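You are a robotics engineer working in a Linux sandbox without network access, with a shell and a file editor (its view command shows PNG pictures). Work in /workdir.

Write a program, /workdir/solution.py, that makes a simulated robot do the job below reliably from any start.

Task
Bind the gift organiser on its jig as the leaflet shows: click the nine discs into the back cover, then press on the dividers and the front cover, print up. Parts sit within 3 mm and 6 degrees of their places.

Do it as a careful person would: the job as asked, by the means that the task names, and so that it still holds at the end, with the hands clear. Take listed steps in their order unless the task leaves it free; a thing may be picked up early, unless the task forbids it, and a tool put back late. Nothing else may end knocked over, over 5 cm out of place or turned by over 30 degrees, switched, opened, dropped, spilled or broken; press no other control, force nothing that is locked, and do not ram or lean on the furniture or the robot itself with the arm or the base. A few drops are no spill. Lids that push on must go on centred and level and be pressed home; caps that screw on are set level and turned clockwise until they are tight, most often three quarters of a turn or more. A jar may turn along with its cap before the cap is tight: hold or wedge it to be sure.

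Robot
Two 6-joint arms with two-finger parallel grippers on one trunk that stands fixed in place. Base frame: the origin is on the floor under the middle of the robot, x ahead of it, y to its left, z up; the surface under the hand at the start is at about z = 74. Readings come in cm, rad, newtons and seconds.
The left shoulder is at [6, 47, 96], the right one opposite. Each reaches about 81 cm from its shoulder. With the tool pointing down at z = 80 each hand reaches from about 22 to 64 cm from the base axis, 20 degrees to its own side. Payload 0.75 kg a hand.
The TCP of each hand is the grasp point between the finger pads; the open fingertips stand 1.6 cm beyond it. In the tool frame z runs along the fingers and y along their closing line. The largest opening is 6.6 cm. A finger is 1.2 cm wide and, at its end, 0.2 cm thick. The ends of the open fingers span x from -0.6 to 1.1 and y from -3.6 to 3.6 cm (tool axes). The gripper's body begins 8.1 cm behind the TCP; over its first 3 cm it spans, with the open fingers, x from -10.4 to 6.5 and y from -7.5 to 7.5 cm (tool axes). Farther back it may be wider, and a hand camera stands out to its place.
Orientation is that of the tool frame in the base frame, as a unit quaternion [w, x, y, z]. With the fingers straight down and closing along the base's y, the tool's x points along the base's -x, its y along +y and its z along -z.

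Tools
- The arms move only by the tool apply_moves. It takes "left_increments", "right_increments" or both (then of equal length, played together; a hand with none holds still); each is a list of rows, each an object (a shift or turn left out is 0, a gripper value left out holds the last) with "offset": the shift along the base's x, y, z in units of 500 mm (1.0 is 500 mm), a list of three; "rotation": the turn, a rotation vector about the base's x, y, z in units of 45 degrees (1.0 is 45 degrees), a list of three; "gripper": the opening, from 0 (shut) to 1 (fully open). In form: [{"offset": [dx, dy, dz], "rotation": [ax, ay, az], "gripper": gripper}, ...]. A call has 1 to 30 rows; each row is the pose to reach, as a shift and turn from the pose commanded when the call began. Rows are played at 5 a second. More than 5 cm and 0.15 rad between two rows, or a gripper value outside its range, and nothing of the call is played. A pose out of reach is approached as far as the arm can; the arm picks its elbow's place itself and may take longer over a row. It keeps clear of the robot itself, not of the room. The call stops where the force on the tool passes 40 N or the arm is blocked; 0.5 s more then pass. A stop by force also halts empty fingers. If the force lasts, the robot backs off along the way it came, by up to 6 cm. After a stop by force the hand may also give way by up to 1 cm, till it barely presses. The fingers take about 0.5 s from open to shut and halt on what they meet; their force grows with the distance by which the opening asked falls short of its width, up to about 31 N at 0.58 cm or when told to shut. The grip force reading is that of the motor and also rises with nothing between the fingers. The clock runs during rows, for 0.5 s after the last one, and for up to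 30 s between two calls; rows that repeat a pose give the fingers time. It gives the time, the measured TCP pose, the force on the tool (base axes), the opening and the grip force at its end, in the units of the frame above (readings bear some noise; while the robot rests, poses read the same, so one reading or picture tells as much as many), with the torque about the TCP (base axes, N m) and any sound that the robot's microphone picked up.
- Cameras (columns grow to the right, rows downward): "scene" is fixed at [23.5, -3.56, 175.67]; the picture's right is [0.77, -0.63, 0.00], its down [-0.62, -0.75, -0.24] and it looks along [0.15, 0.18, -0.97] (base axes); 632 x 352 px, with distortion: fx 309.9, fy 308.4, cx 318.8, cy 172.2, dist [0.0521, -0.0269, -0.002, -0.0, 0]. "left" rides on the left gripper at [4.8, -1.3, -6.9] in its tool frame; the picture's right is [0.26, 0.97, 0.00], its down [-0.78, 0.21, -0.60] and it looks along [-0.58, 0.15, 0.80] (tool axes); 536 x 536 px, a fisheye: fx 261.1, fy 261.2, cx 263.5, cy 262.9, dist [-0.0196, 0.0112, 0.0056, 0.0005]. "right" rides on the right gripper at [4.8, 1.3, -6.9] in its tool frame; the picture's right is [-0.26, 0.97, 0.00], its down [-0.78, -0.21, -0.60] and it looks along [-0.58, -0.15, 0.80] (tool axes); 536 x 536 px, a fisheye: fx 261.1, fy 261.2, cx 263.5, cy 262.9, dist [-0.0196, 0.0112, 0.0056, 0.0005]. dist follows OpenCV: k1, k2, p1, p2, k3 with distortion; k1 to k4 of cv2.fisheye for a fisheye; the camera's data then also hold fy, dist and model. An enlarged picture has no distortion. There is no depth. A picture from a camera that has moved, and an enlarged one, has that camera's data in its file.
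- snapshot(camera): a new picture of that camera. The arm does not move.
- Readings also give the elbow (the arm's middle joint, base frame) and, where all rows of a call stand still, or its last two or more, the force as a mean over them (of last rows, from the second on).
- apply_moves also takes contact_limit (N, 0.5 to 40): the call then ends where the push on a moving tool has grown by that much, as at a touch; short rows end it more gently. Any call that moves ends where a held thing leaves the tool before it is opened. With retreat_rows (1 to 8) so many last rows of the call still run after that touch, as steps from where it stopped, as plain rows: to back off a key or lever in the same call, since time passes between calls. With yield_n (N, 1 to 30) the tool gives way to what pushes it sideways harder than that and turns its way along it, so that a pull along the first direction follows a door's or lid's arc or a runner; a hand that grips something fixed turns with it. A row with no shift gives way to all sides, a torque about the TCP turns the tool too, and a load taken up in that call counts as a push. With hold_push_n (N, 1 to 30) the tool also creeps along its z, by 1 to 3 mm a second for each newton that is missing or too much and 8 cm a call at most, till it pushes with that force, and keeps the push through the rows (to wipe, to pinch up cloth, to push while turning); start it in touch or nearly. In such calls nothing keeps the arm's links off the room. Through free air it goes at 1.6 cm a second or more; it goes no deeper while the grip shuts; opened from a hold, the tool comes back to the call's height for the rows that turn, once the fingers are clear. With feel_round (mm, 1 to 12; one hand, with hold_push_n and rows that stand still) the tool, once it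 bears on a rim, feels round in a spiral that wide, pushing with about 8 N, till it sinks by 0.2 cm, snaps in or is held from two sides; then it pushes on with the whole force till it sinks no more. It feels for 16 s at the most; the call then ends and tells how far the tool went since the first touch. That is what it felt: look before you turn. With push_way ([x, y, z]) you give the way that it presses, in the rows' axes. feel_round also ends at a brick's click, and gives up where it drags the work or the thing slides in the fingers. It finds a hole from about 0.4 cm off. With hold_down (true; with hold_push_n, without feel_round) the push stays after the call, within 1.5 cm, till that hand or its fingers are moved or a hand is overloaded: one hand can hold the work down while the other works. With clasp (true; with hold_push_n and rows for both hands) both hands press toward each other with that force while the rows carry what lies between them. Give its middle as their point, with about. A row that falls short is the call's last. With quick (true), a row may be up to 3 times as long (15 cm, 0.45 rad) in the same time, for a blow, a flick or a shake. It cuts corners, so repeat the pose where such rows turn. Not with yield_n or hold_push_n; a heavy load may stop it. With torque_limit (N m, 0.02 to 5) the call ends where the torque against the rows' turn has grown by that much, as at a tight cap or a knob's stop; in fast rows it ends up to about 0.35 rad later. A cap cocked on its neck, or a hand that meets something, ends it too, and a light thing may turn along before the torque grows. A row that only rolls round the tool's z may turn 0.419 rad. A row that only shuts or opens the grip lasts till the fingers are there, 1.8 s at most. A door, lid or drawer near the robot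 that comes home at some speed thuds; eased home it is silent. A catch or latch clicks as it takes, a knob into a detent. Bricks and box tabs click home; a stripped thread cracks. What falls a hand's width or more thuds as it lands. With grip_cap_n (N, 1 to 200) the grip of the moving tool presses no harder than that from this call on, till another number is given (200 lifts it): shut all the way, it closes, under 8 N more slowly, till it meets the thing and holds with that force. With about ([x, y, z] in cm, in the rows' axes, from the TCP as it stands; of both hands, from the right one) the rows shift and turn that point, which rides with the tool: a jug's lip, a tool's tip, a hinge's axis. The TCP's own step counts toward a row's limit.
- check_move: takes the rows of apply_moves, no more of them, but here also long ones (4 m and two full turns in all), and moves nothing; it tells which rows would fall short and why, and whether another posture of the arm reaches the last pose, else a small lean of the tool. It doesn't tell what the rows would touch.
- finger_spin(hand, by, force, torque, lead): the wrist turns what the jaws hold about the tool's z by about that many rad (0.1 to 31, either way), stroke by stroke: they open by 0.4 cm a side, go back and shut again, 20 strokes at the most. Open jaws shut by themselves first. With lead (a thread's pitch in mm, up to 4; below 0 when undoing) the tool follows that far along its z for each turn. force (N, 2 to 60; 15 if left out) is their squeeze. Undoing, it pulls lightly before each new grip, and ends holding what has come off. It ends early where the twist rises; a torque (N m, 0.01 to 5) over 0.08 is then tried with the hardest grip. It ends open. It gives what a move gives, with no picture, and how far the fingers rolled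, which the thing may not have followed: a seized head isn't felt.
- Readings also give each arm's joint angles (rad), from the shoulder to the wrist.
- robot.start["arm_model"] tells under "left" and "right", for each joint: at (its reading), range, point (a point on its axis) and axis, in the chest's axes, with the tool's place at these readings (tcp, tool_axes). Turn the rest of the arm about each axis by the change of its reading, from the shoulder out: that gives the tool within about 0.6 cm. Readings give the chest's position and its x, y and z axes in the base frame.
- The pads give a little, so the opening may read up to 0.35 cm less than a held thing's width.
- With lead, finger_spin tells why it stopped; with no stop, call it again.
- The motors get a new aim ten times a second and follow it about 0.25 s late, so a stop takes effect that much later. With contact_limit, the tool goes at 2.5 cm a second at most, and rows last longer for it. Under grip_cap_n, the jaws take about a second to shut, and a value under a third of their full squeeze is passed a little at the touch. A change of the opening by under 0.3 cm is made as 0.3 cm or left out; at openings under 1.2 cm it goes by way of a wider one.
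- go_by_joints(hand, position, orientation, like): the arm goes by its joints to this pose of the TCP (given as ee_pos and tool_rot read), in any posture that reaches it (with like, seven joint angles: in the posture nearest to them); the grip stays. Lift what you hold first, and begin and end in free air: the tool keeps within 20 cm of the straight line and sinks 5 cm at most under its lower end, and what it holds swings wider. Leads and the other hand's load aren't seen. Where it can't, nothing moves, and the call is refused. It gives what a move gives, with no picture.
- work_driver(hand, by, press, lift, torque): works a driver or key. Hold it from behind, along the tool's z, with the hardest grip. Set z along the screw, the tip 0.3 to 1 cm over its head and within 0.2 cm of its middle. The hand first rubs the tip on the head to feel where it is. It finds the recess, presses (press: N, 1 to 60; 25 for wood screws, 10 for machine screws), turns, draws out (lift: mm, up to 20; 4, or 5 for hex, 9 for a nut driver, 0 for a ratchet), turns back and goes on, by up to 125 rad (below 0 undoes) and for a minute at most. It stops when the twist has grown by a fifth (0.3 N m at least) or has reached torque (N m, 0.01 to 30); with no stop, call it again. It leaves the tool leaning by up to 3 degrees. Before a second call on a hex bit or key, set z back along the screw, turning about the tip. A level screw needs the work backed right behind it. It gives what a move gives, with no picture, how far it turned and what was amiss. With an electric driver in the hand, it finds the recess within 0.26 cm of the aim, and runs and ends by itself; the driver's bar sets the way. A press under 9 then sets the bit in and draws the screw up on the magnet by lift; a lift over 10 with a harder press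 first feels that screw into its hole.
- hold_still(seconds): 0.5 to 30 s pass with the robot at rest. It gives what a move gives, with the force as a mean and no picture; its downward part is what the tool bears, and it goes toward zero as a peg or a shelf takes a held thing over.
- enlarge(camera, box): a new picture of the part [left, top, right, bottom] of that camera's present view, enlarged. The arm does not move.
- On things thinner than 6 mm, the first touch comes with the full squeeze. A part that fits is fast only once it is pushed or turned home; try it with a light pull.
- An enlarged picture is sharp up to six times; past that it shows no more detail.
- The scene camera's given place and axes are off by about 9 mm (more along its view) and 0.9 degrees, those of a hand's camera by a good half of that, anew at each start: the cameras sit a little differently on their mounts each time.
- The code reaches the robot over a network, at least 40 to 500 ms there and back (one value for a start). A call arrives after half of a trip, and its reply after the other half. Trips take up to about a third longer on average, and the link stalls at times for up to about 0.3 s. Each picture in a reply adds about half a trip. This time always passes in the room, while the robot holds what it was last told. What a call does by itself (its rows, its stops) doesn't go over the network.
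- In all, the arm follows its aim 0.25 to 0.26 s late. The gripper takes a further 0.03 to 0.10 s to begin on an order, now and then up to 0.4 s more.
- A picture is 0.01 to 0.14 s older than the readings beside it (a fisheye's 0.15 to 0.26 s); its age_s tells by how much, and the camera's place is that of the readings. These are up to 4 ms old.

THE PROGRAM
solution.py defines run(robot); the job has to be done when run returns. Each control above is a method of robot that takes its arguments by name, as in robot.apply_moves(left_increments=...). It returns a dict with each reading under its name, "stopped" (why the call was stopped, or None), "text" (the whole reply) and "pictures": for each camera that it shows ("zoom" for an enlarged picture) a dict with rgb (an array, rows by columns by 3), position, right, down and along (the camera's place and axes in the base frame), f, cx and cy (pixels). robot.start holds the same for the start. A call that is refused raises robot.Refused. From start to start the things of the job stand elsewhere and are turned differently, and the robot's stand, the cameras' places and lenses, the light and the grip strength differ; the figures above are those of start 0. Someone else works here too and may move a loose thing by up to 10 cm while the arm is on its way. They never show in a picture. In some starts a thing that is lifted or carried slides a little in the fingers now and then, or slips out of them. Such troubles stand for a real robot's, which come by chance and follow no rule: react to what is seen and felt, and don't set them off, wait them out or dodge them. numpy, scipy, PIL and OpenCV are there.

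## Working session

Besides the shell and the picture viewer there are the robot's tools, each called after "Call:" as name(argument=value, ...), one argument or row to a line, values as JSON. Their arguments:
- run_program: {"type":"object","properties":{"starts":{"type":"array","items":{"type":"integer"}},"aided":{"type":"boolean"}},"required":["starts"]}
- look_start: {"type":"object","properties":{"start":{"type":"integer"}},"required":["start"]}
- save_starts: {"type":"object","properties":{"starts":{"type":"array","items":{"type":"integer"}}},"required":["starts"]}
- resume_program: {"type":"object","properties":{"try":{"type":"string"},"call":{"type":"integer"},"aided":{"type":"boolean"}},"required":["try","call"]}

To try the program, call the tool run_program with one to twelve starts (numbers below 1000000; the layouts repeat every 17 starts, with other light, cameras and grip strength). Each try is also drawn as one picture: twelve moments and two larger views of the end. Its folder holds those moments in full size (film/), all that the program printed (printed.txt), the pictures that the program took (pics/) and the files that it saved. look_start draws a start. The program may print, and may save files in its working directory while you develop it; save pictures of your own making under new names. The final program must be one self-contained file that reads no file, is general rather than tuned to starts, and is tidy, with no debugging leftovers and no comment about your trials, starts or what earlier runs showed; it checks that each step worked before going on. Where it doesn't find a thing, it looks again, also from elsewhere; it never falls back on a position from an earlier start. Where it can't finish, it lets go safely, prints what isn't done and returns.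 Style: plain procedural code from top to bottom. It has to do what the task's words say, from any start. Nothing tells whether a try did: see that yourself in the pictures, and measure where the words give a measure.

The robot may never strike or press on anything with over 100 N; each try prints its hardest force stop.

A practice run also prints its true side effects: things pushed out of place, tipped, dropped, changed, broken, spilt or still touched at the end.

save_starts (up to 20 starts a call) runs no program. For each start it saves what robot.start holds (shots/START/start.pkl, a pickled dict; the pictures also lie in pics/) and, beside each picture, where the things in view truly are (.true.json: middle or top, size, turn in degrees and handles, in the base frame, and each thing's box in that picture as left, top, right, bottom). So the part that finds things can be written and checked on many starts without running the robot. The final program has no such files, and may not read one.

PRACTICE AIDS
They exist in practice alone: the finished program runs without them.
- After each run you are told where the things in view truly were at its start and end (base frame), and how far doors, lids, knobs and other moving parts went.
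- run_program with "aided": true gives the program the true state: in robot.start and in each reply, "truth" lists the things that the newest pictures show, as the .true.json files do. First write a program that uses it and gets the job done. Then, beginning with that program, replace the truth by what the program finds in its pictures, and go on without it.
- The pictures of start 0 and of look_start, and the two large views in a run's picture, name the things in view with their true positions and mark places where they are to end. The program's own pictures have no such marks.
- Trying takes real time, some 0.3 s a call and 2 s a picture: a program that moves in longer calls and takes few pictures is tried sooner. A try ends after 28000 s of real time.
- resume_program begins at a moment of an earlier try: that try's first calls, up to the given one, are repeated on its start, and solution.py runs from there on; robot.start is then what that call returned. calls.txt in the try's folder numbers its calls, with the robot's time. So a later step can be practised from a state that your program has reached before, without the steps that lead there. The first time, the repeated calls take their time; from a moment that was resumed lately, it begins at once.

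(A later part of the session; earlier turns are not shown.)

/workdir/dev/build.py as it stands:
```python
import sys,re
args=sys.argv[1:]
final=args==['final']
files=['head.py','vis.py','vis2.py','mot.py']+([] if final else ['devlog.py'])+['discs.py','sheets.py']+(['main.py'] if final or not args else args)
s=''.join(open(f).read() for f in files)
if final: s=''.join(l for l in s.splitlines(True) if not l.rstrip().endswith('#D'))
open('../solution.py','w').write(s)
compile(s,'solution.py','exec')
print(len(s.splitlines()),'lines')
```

Call:
run_program(
  starts=[0,1,2,3,4,5,6,7,8,9,10,11],
  aided=true,
)

```text
start 0: the program crashed; ended at 0 s after 0 calls; force stops 0; side effects: none; picture: runs/043_start0/film.png
truly, at the start (base frame, cm): gold binding disc middle [38.1, 44.1, 76.3], turned -86.0 degrees; gold binding disc middle [38.5, 38.9, 76.3], turned -86.0 degrees; gold binding disc middle [38.8, 33.7, 76.3], turned -86.0 degrees; gold binding disc middle [45.1, 44.6, 76.3], turned -86.0 degrees; gold binding disc middle [45.4, 39.4, 76.3], turned -86.0 degrees; gold binding disc middle [45.8, 34.2, 76.3], turned -86.0 degrees; gold binding disc middle [52.1, 45.1, 76.3], turned -86.0 degrees; gold binding disc middle [52.4, 39.9, 76.3], turned -86.0 degrees; gold binding disc middle [52.8, 34.7, 76.3], turned -86.0 degrees; green budget divider middle [43.6, -14.5, 84.7], turned 97.0 degrees; yellow gifts divider middle [42.5, -5.6, 84.7], turned 97.0 degrees; pink cards divider middle [44.0, -17.5, 84.7], turned 97.0 degrees; purple party divider middle [42.9, -8.6, 84.7], turned 97.0 degrees; blue menu divider middle [43.3, -11.5, 84.7], turned 97.0 degrees; floral front cover middle [44.4, -20.6, 84.7], turned -83.0 degrees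; disc holder middle [45.4, 39.4, 74.8], turned -86.0 degrees
truly, at the end (base frame, cm): gold binding disc middle [38.1, 44.1, 76.3], turned -86.0 degrees; gold binding disc middle [38.5, 38.9, 76.3], turned -86.0 degrees; gold binding disc middle [38.8, 33.7, 76.3], turned -86.0 degrees; gold binding disc middle [45.1, 44.6, 76.3], turned -86.0 degrees; gold binding disc middle [45.4, 39.4, 76.3], turned -86.0 degrees; gold binding disc middle [45.8, 34.2, 76.3], turned -86.0 degrees; gold binding disc middle [52.1, 45.1, 76.3], turned -86.0 degrees; gold binding disc middle [52.4, 39.9, 76.3], turned -86.0 degrees; gold binding disc middle [52.8, 34.7, 76.3], turned -86.0 degrees; green budget divider middle [43.6, -14.5, 84.7], turned 97.0 degrees; yellow gifts divider middle [42.5, -5.6, 84.7], turned 97.0 degrees; pink cards divider middle [44.0, -17.5, 84.7], turned 97.0 degrees; purple party divider middle [42.9, -8.6, 84.7], turned 97.0 degrees; blue menu divider middle [43.3, -11.5, 84.7], turned 97.0 degrees; floral front cover middle [44.4, -20.6, 84.7], turned -83.0 degrees; disc holder middle [45.4, 39.4, 74.8], turned -86.0 degrees
Traceback (most recent call last):
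  File "solution.py", line 1376, in run
    begin(robot); prepare(); find_jig()
                  ^^^^^^^
NameError: name 'prepare' is not defined

start 1: the program crashed; ended at 0 s after 0 calls; force stops 0; side effects: none; picture: runs/043_start1/film.png
truly, at the start (base frame, cm): gold binding disc middle [38.1, 42.9, 76.3], turned -88.0 degrees; gold binding disc middle [38.3, 37.7, 76.3], turned -88.0 degrees; gold binding disc middle [38.5, 32.5, 76.3], turned -88.0 degrees; gold binding disc middle [45.1, 43.1, 76.3], turned -88.0 degrees; gold binding disc middle [45.3, 37.9, 76.3], turned -88.0 degrees; gold binding disc middle [45.5, 32.7, 76.3], turned -88.0 degrees; gold binding disc middle [52.1, 43.4, 76.3], turned -88.0 degrees; gold binding disc middle [52.3, 38.2, 76.3], turned -88.0 degrees; gold binding disc middle [52.5, 33.0, 76.3], turned -88.0 degrees; green budget divider middle [42.8, -15.2, 84.7], turned 83.0 degrees; yellow gifts divider middle [43.9, -6.2, 84.7], turned 83.0 degrees; pink cards divider middle [42.4, -18.1, 84.7], turned 83.0 degrees; purple party divider middle [43.5, -9.2, 84.7], turned 83.0 degrees; blue menu divider middle [43.1, -12.2, 84.7], turned 83.0 degrees; floral front cover middle [42.0, -21.2, 84.7], turned -97.0 degrees; sheet sorter middle [42.9, -13.8, 77.1], turned -97.0 degrees
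truly, at the end (base frame, cm): gold binding disc middle [38.1, 42.9, 76.3], turned -88.0 degrees; gold binding disc middle [38.3, 37.7, 76.3], turned -88.0 degrees; gold binding disc middle [38.5, 32.5, 76.3], turned -88.0 degrees; gold binding disc middle [45.1, 43.1, 76.3], turned -88.0 degrees; gold binding disc middle [45.3, 37.9, 76.3], turned -88.0 degrees; gold binding disc middle [45.5, 32.7, 76.3], turned -88.0 degrees; gold binding disc middle [52.1, 43.4, 76.3], turned -88.0 degrees; gold binding disc middle [52.3, 38.2, 76.3], turned -88.0 degrees; gold binding disc middle [52.5, 33.0, 76.3], turned -88.0 degrees; green budget divider middle [42.8, -15.2, 84.7], turned 83.0 degrees; yellow gifts divider middle [43.9, -6.2, 84.7], turned 83.0 degrees; pink cards divider middle [42.4, -18.1, 84.7], turned 83.0 degrees; purple party divider middle [43.5, -9.2, 84.7], turned 83.0 degrees; blue menu divider middle [43.1, -12.2, 84.7], turned 83.0 degrees; floral front cover middle [42.0, -21.2, 84.7], turned -97.0 degrees; sheet sorter middle [42.9, -13.8, 77.1], turned -97.0 degrees
Traceback (most recent call last):
  File "solution.py", line 1376, in run
    begin(robot); prepare(); find_jig()
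                  ^^^^^^^
NameError: name 'prepare' is not defined

start 2: the program crashed; ended at 0 s after 0 calls; force stops 0; side effects: none; picture: runs/043_start2/film.png
truly, at the start (base frame, cm): gold binding disc middle [33.1, 38.0, 76.3], turned -98.0 degrees; gold binding disc middle [32.4, 32.9, 76.3], turned -98.0 degrees; gold binding disc middle [31.7, 27.7, 76.3], turned -98.0 degrees; gold binding disc middle [40.0, 37.1, 76.3], turned -98.0 degrees; gold binding disc middle [39.3, 32.0, 76.3], turned -98.0 degrees; gold binding disc middle [38.7, 26.8, 76.3], turned -98.0 degrees; gold binding disc middle [47.0, 36.2, 76.3], turned -98.0 degrees; gold binding disc middle [46.3, 31.0, 76.3], turned -98.0 degrees; gold binding disc middle [45.6, 25.9, 76.3], turned -98.0 degrees; green budget divider middle [39.1, -19.7, 84.7], turned 81.0 degrees; yellow gifts divider middle [40.5, -10.8, 84.7], turned 81.0 degrees; pink cards divider middle [38.7, -22.7, 84.7], turned 81.0 degrees; purple party divider middle [40.0, -13.8, 84.7], turned 81.0 degrees; blue menu divider middle [39.6, -16.8, 84.7], turned 81.0 degrees; floral front cover middle [38.2, -25.7, 84.7], turned -99.0 degrees; red check back cover middle [39.4, 7.8, 76.7], turned -90.0 degrees
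truly, at the end (base frame, cm): gold binding disc middle [33.1, 38.0, 76.3], turned -98.0 degrees; gold binding disc middle [32.4, 32.9, 76.3], turned -98.0 degrees; gold binding disc middle [31.7, 27.7, 76.3], turned -98.0 degrees; gold binding disc middle [40.0, 37.1, 76.3], turned -98.0 degrees; gold binding disc middle [39.3, 32.0, 76.3], turned -98.0 degrees; gold binding disc middle [38.7, 26.8, 76.3], turned -98.0 degrees; gold binding disc middle [47.0, 36.2, 76.3], turned -98.0 degrees; gold binding disc middle [46.3, 31.0, 76.3], turned -98.0 degrees; gold binding disc middle [45.6, 25.9, 76.3], turned -98.0 degrees; green budget divider middle [39.1, -19.7, 84.7], turned 81.0 degrees; yellow gifts divider middle [40.5, -10.8, 84.7], turned 81.0 degrees; pink cards divider middle [38.7, -22.7, 84.7], turned 81.0 degrees; purple party divider middle [40.0, -13.8, 84.7], turned 81.0 degrees; blue menu divider middle [39.6, -16.8, 84.7], turned 81.0 degrees; floral front cover middle [38.2, -25.7, 84.7], turned -99.0 degrees; red check back cover middle [39.4, 7.8, 76.7], turned -90.0 degrees
Traceback (most recent call last):
  File "solution.py", line 1376, in run
    begin(robot); prepare(); find_jig()
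                  ^^^^^^^
NameError: name 'prepare' is not defined

start 3: the program crashed; ended at 0 s after 0 calls; force stops 0; side effects: none; picture: runs/043_start3/film.png
truly, at the start (base frame, cm): gold binding disc middle [43.4, 39.5, 76.3], turned -87.0 degrees; gold binding disc middle [43.7, 34.3, 76.3], turned -87.0 degrees; gold binding disc middle [44.0, 29.1, 76.3], turned -87.0 degrees; gold binding disc middle [50.3, 39.9, 76.3], turned -87.0 degrees; gold binding disc middle [50.6, 34.7, 76.3], turned -87.0 degrees; gold binding disc middle [50.9, 29.5, 76.3], turned -87.0 degrees; gold binding disc middle [57.3, 40.3, 76.3], turned -87.0 degrees; gold binding disc middle [57.6, 35.1, 76.3], turned -87.0 degrees; gold binding disc middle [57.9, 29.9, 76.3], turned -87.0 degrees; green budget divider middle [50.4, -20.8, 84.7], turned 81.0 degrees; yellow gifts divider middle [51.8, -11.9, 84.7], turned 81.0 degrees; pink cards divider middle [50.0, -23.8, 84.7], turned 81.0 degrees; purple party divider middle [51.4, -14.9, 84.7], turned 81.0 degrees; blue menu divider middle [50.9, -17.8, 84.7], turned 81.0 degrees; floral front cover middle [49.5, -26.8, 84.7], turned -99.0 degrees; disc holder middle [50.6, 34.7, 74.8], turned -87.0 degrees
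truly, at the end (base frame, cm): gold binding disc middle [43.4, 39.5, 76.3], turned -87.0 degrees; gold binding disc middle [43.7, 34.3, 76.3], turned -87.0 degrees; gold binding disc middle [44.0, 29.1, 76.3], turned -87.0 degrees; gold binding disc middle [50.3, 39.9, 76.3], turned -87.0 degrees; gold binding disc middle [50.6, 34.7, 76.3], turned -87.0 degrees; gold binding disc middle [50.9, 29.5, 76.3], turned -87.0 degrees; gold binding disc middle [57.3, 40.3, 76.3], turned -87.0 degrees; gold binding disc middle [57.6, 35.1, 76.3], turned -87.0 degrees; gold binding disc middle [57.9, 29.9, 76.3], turned -87.0 degrees; green budget divider middle [50.4, -20.8, 84.7], turned 81.0 degrees; yellow gifts divider middle [51.8, -11.9, 84.7], turned 81.0 degrees; pink cards divider middle [50.0, -23.8, 84.7], turned 81.0 degrees; purple party divider middle [51.4, -14.9, 84.7], turned 81.0 degrees; blue menu divider middle [50.9, -17.8, 84.7], turned 81.0 degrees; floral front cover middle [49.5, -26.8, 84.7], turned -99.0 degrees; disc holder middle [50.6, 34.7, 74.8], turned -87.0 degrees
Traceback (most recent call last):
  File "solution.py", line 1376, in run
    begin(robot); prepare(); find_jig()
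                  ^^^^^^^
NameError: name 'prepare' is not defined

start 4: the program crashed; ended at 0 s after 0 calls; force stops 0; side effects: none; picture: runs/043_start4/film.png
truly, at the start (base frame, cm): gold binding disc middle [40.8, 45.4, 76.3], turned -103.0 degrees; gold binding disc middle [39.6, 40.3, 76.3], turned -103.0 degrees; gold binding disc middle [38.4, 35.2, 76.3], turned -103.0 degrees; gold binding disc middle [47.6, 43.7, 76.3], turned -103.0 degrees; gold binding disc middle [46.4, 38.7, 76.3], turned -103.0 degrees; gold binding disc middle [45.2, 33.6, 76.3], turned -103.0 degrees; gold binding disc middle [54.4, 42.1, 76.3], turned -103.0 degrees; gold binding disc middle [53.2, 37.1, 76.3], turned -103.0 degrees; gold binding disc middle [52.0, 32.0, 76.3], turned -103.0 degrees; green budget divider middle [43.4, -15.7, 84.7], turned 104.0 degrees; yellow gifts divider middle [41.2, -6.9, 84.7], turned 104.0 degrees; pink cards divider middle [44.2, -18.6, 84.7], turned 104.0 degrees; purple party divider middle [41.9, -9.8, 84.7], turned 104.0 degrees; blue menu divider middle [42.7, -12.7, 84.7], turned 104.0 degrees; floral front cover middle [44.9, -21.5, 84.7], turned -76.0 degrees; sheet sorter middle [43.1, -14.3, 77.1], turned -76.0 degrees
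truly, at the end (base frame, cm): gold binding disc middle [40.8, 45.4, 76.3], turned -103.0 degrees; gold binding disc middle [39.6, 40.3, 76.3], turned -103.0 degrees; gold binding disc middle [38.4, 35.2, 76.3], turned -103.0 degrees; gold binding disc middle [47.6, 43.7, 76.3], turned -103.0 degrees; gold binding disc middle [46.4, 38.7, 76.3], turned -103.0 degrees; gold binding disc middle [45.2, 33.6, 76.3], turned -103.0 degrees; gold binding disc middle [54.4, 42.1, 76.3], turned -103.0 degrees; gold binding disc middle [53.2, 37.1, 76.3], turned -103.0 degrees; gold binding disc middle [52.0, 32.0, 76.3], turned -103.0 degrees; green budget divider middle [43.4, -15.7, 84.7], turned 104.0 degrees; yellow gifts divider middle [41.2, -6.9, 84.7], turned 104.0 degrees; pink cards divider middle [44.2, -18.6, 84.7], turned 104.0 degrees; purple party divider middle [41.9, -9.8, 84.7], turned 104.0 degrees; blue menu divider middle [42.7, -12.7, 84.7], turned 104.0 degrees; floral front cover middle [44.9, -21.5, 84.7], turned -76.0 degrees; sheet sorter middle [43.1, -14.3, 77.1], turned -76.0 degrees
Traceback (most recent call last):
  File "solution.py", line 1376, in run
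    begin(robot); prepare(); find_jig()
                  ^^^^^^^
NameError: name 'prepare' is not defined

start 5: the program crashed; ended at 0 s after 0 calls; force stops 0; side effects: none; picture: runs/043_start5/film.png
truly, at the start (base frame, cm): gold binding disc middle [34.5, 39.6, 76.3], turned -101.0 degrees; gold binding disc middle [33.5, 34.5, 76.3], turned -101.0 degrees; gold binding disc middle [32.4, 29.5, 76.3], turned -101.0 degrees; gold binding disc middle [41.4, 38.3, 76.3], turned -101.0 degrees; gold binding disc middle [40.3, 33.2, 76.3], turned -101.0 degrees; gold binding disc middle [39.3, 28.1, 76.3], turned -101.0 degrees; gold binding disc middle [48.2, 36.9, 76.3], turned -101.0 degrees; gold binding disc middle [47.2, 31.8, 76.3], turned -101.0 degrees; gold binding disc middle [46.2, 26.7, 76.3], turned -101.0 degrees; green budget divider middle [38.5, -19.9, 84.7], turned 86.0 degrees; yellow gifts divider middle [39.1, -10.9, 84.7], turned 86.0 degrees; pink cards divider middle [38.2, -22.9, 84.7], turned 86.0 degrees; purple party divider middle [38.9, -13.9, 84.7], turned 86.0 degrees; blue menu divider middle [38.7, -16.9, 84.7], turned 86.0 degrees; floral front cover middle [38.0, -25.9, 84.7], turned -94.0 degrees; red check back cover middle [39.4, 7.8, 76.7], turned -90.0 degrees
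truly, at the end (base frame, cm): gold binding disc middle [34.5, 39.6, 76.3], turned -101.0 degrees; gold binding disc middle [33.5, 34.5, 76.3], turned -101.0 degrees; gold binding disc middle [32.4, 29.5, 76.3], turned -101.0 degrees; gold binding disc middle [41.4, 38.3, 76.3], turned -101.0 degrees; gold binding disc middle [40.3, 33.2, 76.3], turned -101.0 degrees; gold binding disc middle [39.3, 28.1, 76.3], turned -101.0 degrees; gold binding disc middle [48.2, 36.9, 76.3], turned -101.0 degrees; gold binding disc middle [47.2, 31.8, 76.3], turned -101.0 degrees; gold binding disc middle [46.2, 26.7, 76.3], turned -101.0 degrees; green budget divider middle [38.5, -19.9, 84.7], turned 86.0 degrees; yellow gifts divider middle [39.1, -10.9, 84.7], turned 86.0 degrees; pink cards divider middle [38.2, -22.9, 84.7], turned 86.0 degrees; purple party divider middle [38.9, -13.9, 84.7], turned 86.0 degrees; blue menu divider middle [38.7, -16.9, 84.7], turned 86.0 degrees; floral front cover middle [38.0, -25.9, 84.7], turned -94.0 degrees; red check back cover middle [39.4, 7.8, 76.7], turned -90.0 degrees
Traceback (most recent call last):
  File "solution.py", line 1376, in run
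    begin(robot); prepare(); find_jig()
                  ^^^^^^^
NameError: name 'prepare' is not defined

start 6: the program crashed; ended at 0 s after 0 calls; force stops 0; side effects: none; picture: runs/043_start6/film.png
truly, at the start (base frame, cm): gold binding disc middle [35.2, 37.6, 76.3], turned -87.0 degrees; gold binding disc middle [35.4, 32.4, 76.3], turned -87.0 degrees; gold binding disc middle [35.7, 27.2, 76.3], turned -87.0 degrees; gold binding disc middle [42.2, 38.0, 76.3], turned -87.0 degrees; gold binding disc middle [42.4, 32.8, 76.3], turned -87.0 degrees; gold binding disc middle [42.7, 27.6, 76.3], turned -87.0 degrees; gold binding disc middle [49.2, 38.3, 76.3], turned -87.0 degrees; gold binding disc middle [49.4, 33.1, 76.3], turned -87.0 degrees; gold binding disc middle [49.7, 27.9, 76.3], turned -87.0 degrees; green budget divider middle [38.9, -20.4, 84.7], turned 97.0 degrees; yellow gifts divider middle [37.8, -11.5, 84.7], turned 97.0 degrees; pink cards divider middle [39.3, -23.4, 84.7], turned 97.0 degrees; purple party divider middle [38.2, -14.5, 84.7], turned 97.0 degrees; blue menu divider middle [38.5, -17.5, 84.7], turned 97.0 degrees; floral front cover middle [39.7, -26.5, 84.7], turned -83.0 degrees; red check back cover middle [39.4, 7.8, 76.7], turned -90.0 degrees
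truly, at the end (base frame, cm): gold binding disc middle [35.2, 37.6, 76.3], turned -87.0 degrees; gold binding disc middle [35.4, 32.4, 76.3], turned -87.0 degrees; gold binding disc middle [35.7, 27.2, 76.3], turned -87.0 degrees; gold binding disc middle [42.2, 38.0, 76.3], turned -87.0 degrees; gold binding disc middle [42.4, 32.8, 76.3], turned -87.0 degrees; gold binding disc middle [42.7, 27.6, 76.3], turned -87.0 degrees; gold binding disc middle [49.2, 38.3, 76.3], turned -87.0 degrees; gold binding disc middle [49.4, 33.1, 76.3], turned -87.0 degrees; gold binding disc middle [49.7, 27.9, 76.3], turned -87.0 degrees; green budget divider middle [38.9, -20.4, 84.7], turned 97.0 degrees; yellow gifts divider middle [37.8, -11.5, 84.7], turned 97.0 degrees; pink cards divider middle [39.3, -23.4, 84.7], turned 97.0 degrees; purple party divider middle [38.2, -14.5, 84.7], turned 97.0 degrees; blue menu divider middle [38.5, -17.5, 84.7], turned 97.0 degrees; floral front cover middle [39.7, -26.5, 84.7], turned -83.0 degrees; red check back cover middle [39.4, 7.8, 76.7], turned -90.0 degrees
Traceback (most recent call last):
  File "solution.py", line 1376, in run
    begin(robot); prepare(); find_jig()
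                  ^^^^^^^
NameError: name 'prepare' is not defined

start 7: the program crashed; ended at 0 s after 0 calls; force stops 0; side effects: none; picture: runs/043_start7/film.png
truly, at the start (base frame, cm): gold binding disc middle [39.3, 38.7, 76.3], turned -81.0 degrees; gold binding disc middle [40.2, 33.6, 76.3], turned -81.0 degrees; gold binding disc middle [41.0, 28.4, 76.3], turned -81.0 degrees; gold binding disc middle [46.2, 39.8, 76.3], turned -81.0 degrees; gold binding disc middle [47.1, 34.7, 76.3], turned -81.0 degrees; gold binding disc middle [47.9, 29.5, 76.3], turned -81.0 degrees; gold binding disc middle [53.1, 40.9, 76.3], turned -81.0 degrees; gold binding disc middle [54.0, 35.8, 76.3], turned -81.0 degrees; gold binding disc middle [54.8, 30.7, 76.3], turned -81.0 degrees; green budget divider middle [42.4, -20.4, 84.7], turned 90.0 degrees; yellow gifts divider middle [42.4, -11.4, 84.7], turned 90.0 degrees; pink cards divider middle [42.4, -23.4, 84.7], turned 90.0 degrees; purple party divider middle [42.4, -14.4, 84.7], turned 90.0 degrees; blue menu divider middle [42.4, -17.4, 84.7], turned 90.0 degrees; floral front cover middle [42.4, -26.5, 84.7], turned -90.0 degrees; red check back cover middle [44.4, 7.8, 76.7], turned -90.0 degrees
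truly, at the end (base frame, cm): gold binding disc middle [39.3, 38.7, 76.3], turned -81.0 degrees; gold binding disc middle [40.2, 33.6, 76.3], turned -81.0 degrees; gold binding disc middle [41.0, 28.4, 76.3], turned -81.0 degrees; gold binding disc middle [46.2, 39.8, 76.3], turned -81.0 degrees; gold binding disc middle [47.1, 34.7, 76.3], turned -81.0 degrees; gold binding disc middle [47.9, 29.5, 76.3], turned -81.0 degrees; gold binding disc middle [53.1, 40.9, 76.3], turned -81.0 degrees; gold binding disc middle [54.0, 35.8, 76.3], turned -81.0 degrees; gold binding disc middle [54.8, 30.7, 76.3], turned -81.0 degrees; green budget divider middle [42.4, -20.4, 84.7], turned 90.0 degrees; yellow gifts divider middle [42.4, -11.4, 84.7], turned 90.0 degrees; pink cards divider middle [42.4, -23.4, 84.7], turned 90.0 degrees; purple party divider middle [42.4, -14.4, 84.7], turned 90.0 degrees; blue menu divider middle [42.4, -17.4, 84.7], turned 90.0 degrees; floral front cover middle [42.4, -26.5, 84.7], turned -90.0 degrees; red check back cover middle [44.4, 7.8, 76.7], turned -90.0 degrees
Traceback (most recent call last):
  File "solution.py", line 1376, in run
    begin(robot); prepare(); find_jig()
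                  ^^^^^^^
NameError: name 'prepare' is not defined

start 8: the program crashed; ended at 0 s after 0 calls; force stops 0; side effects: none; picture: runs/043_start8/film.png
truly, at the start (base frame, cm): gold binding disc middle [31.9, 38.4, 76.3], turned -85.0 degrees; gold binding disc middle [32.3, 33.2, 76.3], turned -85.0 degrees; gold binding disc middle [32.7, 28.0, 76.3], turned -85.0 degrees; gold binding disc middle [38.8, 39.0, 76.3], turned -85.0 degrees; gold binding disc middle [39.3, 33.8, 76.3], turned -85.0 degrees; gold binding disc middle [39.7, 28.6, 76.3], turned -85.0 degrees; gold binding disc middle [45.8, 39.5, 76.3], turned -85.0 degrees; gold binding disc middle [46.2, 34.4, 76.3], turned -85.0 degrees; gold binding disc middle [46.7, 29.2, 76.3], turned -85.0 degrees; green budget divider middle [39.4, -19.9, 84.7], turned 90.0 degrees; yellow gifts divider middle [39.4, -10.9, 84.7], turned 90.0 degrees; pink cards divider middle [39.4, -22.9, 84.7], turned 90.0 degrees; purple party divider middle [39.4, -13.9, 84.7], turned 90.0 degrees; blue menu divider middle [39.4, -16.9, 84.7], turned 90.0 degrees; floral front cover middle [39.4, -26.0, 84.7], turned -90.0 degrees; red check back cover middle [39.4, 7.8, 76.7], turned -90.0 degrees
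truly, at the end (base frame, cm): gold binding disc middle [31.9, 38.4, 76.3], turned -85.0 degrees; gold binding disc middle [32.3, 33.2, 76.3], turned -85.0 degrees; gold binding disc middle [32.7, 28.0, 76.3], turned -85.0 degrees; gold binding disc middle [38.8, 39.0, 76.3], turned -85.0 degrees; gold binding disc middle [39.3, 33.8, 76.3], turned -85.0 degrees; gold binding disc middle [39.7, 28.6, 76.3], turned -85.0 degrees; gold binding disc middle [45.8, 39.5, 76.3], turned -85.0 degrees; gold binding disc middle [46.2, 34.4, 76.3], turned -85.0 degrees; gold binding disc middle [46.7, 29.2, 76.3], turned -85.0 degrees; green budget divider middle [39.4, -19.9, 84.7], turned 90.0 degrees; yellow gifts divider middle [39.4, -10.9, 84.7], turned 90.0 degrees; pink cards divider middle [39.4, -22.9, 84.7], turned 90.0 degrees; purple party divider middle [39.4, -13.9, 84.7], turned 90.0 degrees; blue menu divider middle [39.4, -16.9, 84.7], turned 90.0 degrees; floral front cover middle [39.4, -26.0, 84.7], turned -90.0 degrees; red check back cover middle [39.4, 7.8, 76.7], turned -90.0 degrees
Traceback (most recent call last):
  File "solution.py", line 1376, in run
    begin(robot); prepare(); find_jig()
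                  ^^^^^^^
NameError: name 'prepare' is not defined

start 9: the program crashed; ended at 0 s after 0 calls; force stops 0; side effects: none; picture: runs/043_start9/film.png
truly, at the start (base frame, cm): gold binding disc middle [30.6, 36.5, 76.3], turned -77.0 degrees; gold binding disc middle [31.7, 31.5, 76.3], turned -77.0 degrees; gold binding disc middle [32.9, 26.4, 76.3], turned -77.0 degrees; gold binding disc middle [37.5, 38.1, 76.3], turned -77.0 degrees; gold binding disc middle [38.6, 33.0, 76.3], turned -77.0 degrees; gold binding disc middle [39.7, 27.9, 76.3], turned -77.0 degrees; gold binding disc middle [44.3, 39.6, 76.3], turned -77.0 degrees; gold binding disc middle [45.4, 34.5, 76.3], turned -77.0 degrees; gold binding disc middle [46.5, 29.4, 76.3], turned -77.0 degrees; green budget divider middle [38.5, -19.8, 84.7], turned 92.0 degrees; yellow gifts divider middle [38.2, -10.8, 84.7], turned 92.0 degrees; pink cards divider middle [38.7, -22.8, 84.7], turned 92.0 degrees; purple party divider middle [38.3, -13.8, 84.7], turned 92.0 degrees; blue menu divider middle [38.4, -16.8, 84.7], turned 92.0 degrees; floral front cover middle [38.8, -25.9, 84.7], turned -88.0 degrees; red check back cover middle [39.4, 7.8, 76.7], turned -90.0 degrees
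truly, at the end (base frame, cm): gold binding disc middle [30.6, 36.5, 76.3], turned -77.0 degrees; gold binding disc middle [31.7, 31.5, 76.3], turned -77.0 degrees; gold binding disc middle [32.9, 26.4, 76.3], turned -77.0 degrees; gold binding disc middle [37.5, 38.1, 76.3], turned -77.0 degrees; gold binding disc middle [38.6, 33.0, 76.3], turned -77.0 degrees; gold binding disc middle [39.7, 27.9, 76.3], turned -77.0 degrees; gold binding disc middle [44.3, 39.6, 76.3], turned -77.0 degrees; gold binding disc middle [45.4, 34.5, 76.3], turned -77.0 degrees; gold binding disc middle [46.5, 29.4, 76.3], turned -77.0 degrees; green budget divider middle [38.5, -19.8, 84.7], turned 92.0 degrees; yellow gifts divider middle [38.2, -10.8, 84.7], turned 92.0 degrees; pink cards divider middle [38.7, -22.8, 84.7], turned 92.0 degrees; purple party divider middle [38.3, -13.8, 84.7], turned 92.0 degrees; blue menu divider middle [38.4, -16.8, 84.7], turned 92.0 degrees; floral front cover middle [38.8, -25.9, 84.7], turned -88.0 degrees; red check back cover middle [39.4, 7.8, 76.7], turned -90.0 degrees
Traceback (most recent call last):
  File "solution.py", line 1376, in run
    begin(robot); prepare(); find_jig()
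                  ^^^^^^^
NameError: name 'prepare' is not defined

start 10: the program crashed; ended at 0 s after 0 calls; force stops 0; side effects: none; picture: runs/043_start10/film.png
truly, at the start (base frame, cm): gold binding disc middle [35.5, 45.4, 76.3], turned -95.0 degrees; gold binding disc middle [35.0, 40.2, 76.3], turned -95.0 degrees; gold binding disc middle [34.6, 35.1, 76.3], turned -95.0 degrees; gold binding disc middle [42.5, 44.8, 76.3], turned -95.0 degrees; gold binding disc middle [42.0, 39.6, 76.3], turned -95.0 degrees; gold binding disc middle [41.5, 34.4, 76.3], turned -95.0 degrees; gold binding disc middle [49.4, 44.1, 76.3], turned -95.0 degrees; gold binding disc middle [49.0, 39.0, 76.3], turned -95.0 degrees; gold binding disc middle [48.5, 33.8, 76.3], turned -95.0 degrees; green budget divider middle [39.1, -15.6, 84.7], turned 89.0 degrees; yellow gifts divider middle [39.2, -6.6, 84.7], turned 89.0 degrees; pink cards divider middle [39.1, -18.6, 84.7], turned 89.0 degrees; purple party divider middle [39.2, -9.6, 84.7], turned 89.0 degrees; blue menu divider middle [39.2, -12.6, 84.7], turned 89.0 degrees; floral front cover middle [39.0, -21.7, 84.7], turned -91.0 degrees; disc holder middle [42.0, 39.6, 74.8], turned -95.0 degrees
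truly, at the end (base frame, cm): gold binding disc middle [35.5, 45.4, 76.3], turned -95.0 degrees; gold binding disc middle [35.0, 40.2, 76.3], turned -95.0 degrees; gold binding disc middle [34.6, 35.1, 76.3], turned -95.0 degrees; gold binding disc middle [42.5, 44.8, 76.3], turned -95.0 degrees; gold binding disc middle [42.0, 39.6, 76.3], turned -95.0 degrees; gold binding disc middle [41.5, 34.4, 76.3], turned -95.0 degrees; gold binding disc middle [49.4, 44.1, 76.3], turned -95.0 degrees; gold binding disc middle [49.0, 39.0, 76.3], turned -95.0 degrees; gold binding disc middle [48.5, 33.8, 76.3], turned -95.0 degrees; green budget divider middle [39.1, -15.6, 84.7], turned 89.0 degrees; yellow gifts divider middle [39.2, -6.6, 84.7], turned 89.0 degrees; pink cards divider middle [39.1, -18.6, 84.7], turned 89.0 degrees; purple party divider middle [39.2, -9.6, 84.7], turned 89.0 degrees; blue menu divider middle [39.2, -12.6, 84.7], turned 89.0 degrees; floral front cover middle [39.0, -21.7, 84.7], turned -91.0 degrees; disc holder middle [42.0, 39.6, 74.8], turned -95.0 degrees
Traceback (most recent call last):
  File "solution.py", line 1376, in run
    begin(robot); prepare(); find_jig()
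                  ^^^^^^^
NameError: name 'prepare' is not defined

start 11: the program crashed; ended at 0 s after 0 calls; force stops 0; side effects: none; picture: runs/043_start11/film.png
truly, at the start (base frame, cm): gold binding disc middle [32.8, 38.5, 76.3], turned -89.0 degrees; gold binding disc middle [32.9, 33.3, 76.3], turned -89.0 degrees; gold binding disc middle [33.1, 28.1, 76.3], turned -89.0 degrees; gold binding disc middle [39.8, 38.6, 76.3], turned -89.0 degrees; gold binding disc middle [39.9, 33.4, 76.3], turned -89.0 degrees; gold binding disc middle [40.1, 28.2, 76.3], turned -89.0 degrees; gold binding disc middle [46.8, 38.8, 76.3], turned -89.0 degrees; gold binding disc middle [46.9, 33.6, 76.3], turned -89.0 degrees; gold binding disc middle [47.0, 28.4, 76.3], turned -89.0 degrees; green budget divider middle [39.8, -19.4, 84.7], turned 97.0 degrees; yellow gifts divider middle [38.6, -10.5, 84.7], turned 97.0 degrees; pink cards divider middle [40.1, -22.4, 84.7], turned 97.0 degrees; purple party divider middle [39.0, -13.5, 84.7], turned 97.0 degrees; blue menu divider middle [39.4, -16.5, 84.7], turned 97.0 degrees; floral front cover middle [40.5, -25.5, 84.7], turned -83.0 degrees; disc holder middle [39.9, 33.4, 74.8], turned -89.0 degrees
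truly, at the end (base frame, cm): gold binding disc middle [32.8, 38.5, 76.3], turned -89.0 degrees; gold binding disc middle [32.9, 33.3, 76.3], turned -89.0 degrees; gold binding disc middle [33.1, 28.1, 76.3], turned -89.0 degrees; gold binding disc middle [39.8, 38.6, 76.3], turned -89.0 degrees; gold binding disc middle [39.9, 33.4, 76.3], turned -89.0 degrees; gold binding disc middle [40.1, 28.2, 76.3], turned -89.0 degrees; gold binding disc middle [46.8, 38.8, 76.3], turned -89.0 degrees; gold binding disc middle [46.9, 33.6, 76.3], turned -89.0 degrees; gold binding disc middle [47.0, 28.4, 76.3], turned -89.0 degrees; green budget divider middle [39.8, -19.4, 84.7], turned 97.0 degrees; yellow gifts divider middle [38.6, -10.5, 84.7], turned 97.0 degrees; pink cards divider middle [40.1, -22.4, 84.7], turned 97.0 degrees; purple party divider middle [39.0, -13.5, 84.7], turned 97.0 degrees; blue menu divider middle [39.4, -16.5, 84.7], turned 97.0 degrees; floral front cover middle [40.5, -25.5, 84.7], turned -83.0 degrees; disc holder middle [39.9, 33.4, 74.8], turned -89.0 degrees
Traceback (most recent call last):
  File "solution.py", line 1376, in run
    begin(robot); prepare(); find_jig()
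                  ^^^^^^^
NameError: name 'prepare' is not defined
```

```bash
cd /workdir/dev && cat >> build.py <<'E'
import symtable,builtins
top=symtable.symtable(s,'solution.py','exec')
known={x.get_name() for x in top.get_symbols() if x.is_assigned() or x.is_imported() or x.is_namespace()}|set(dir(builtins))
def walk(t):
    for x in t.get_symbols():
        if x.is_global() and x.is_referenced() and x.get_name() not in known: print('UNDEFINED',x.get_name(),'in',t.get_name())
    for c in t.get_children(): walk(c)
walk(top)
E
python3 build.py main.py e30.py
```

```text
1454 lines
```

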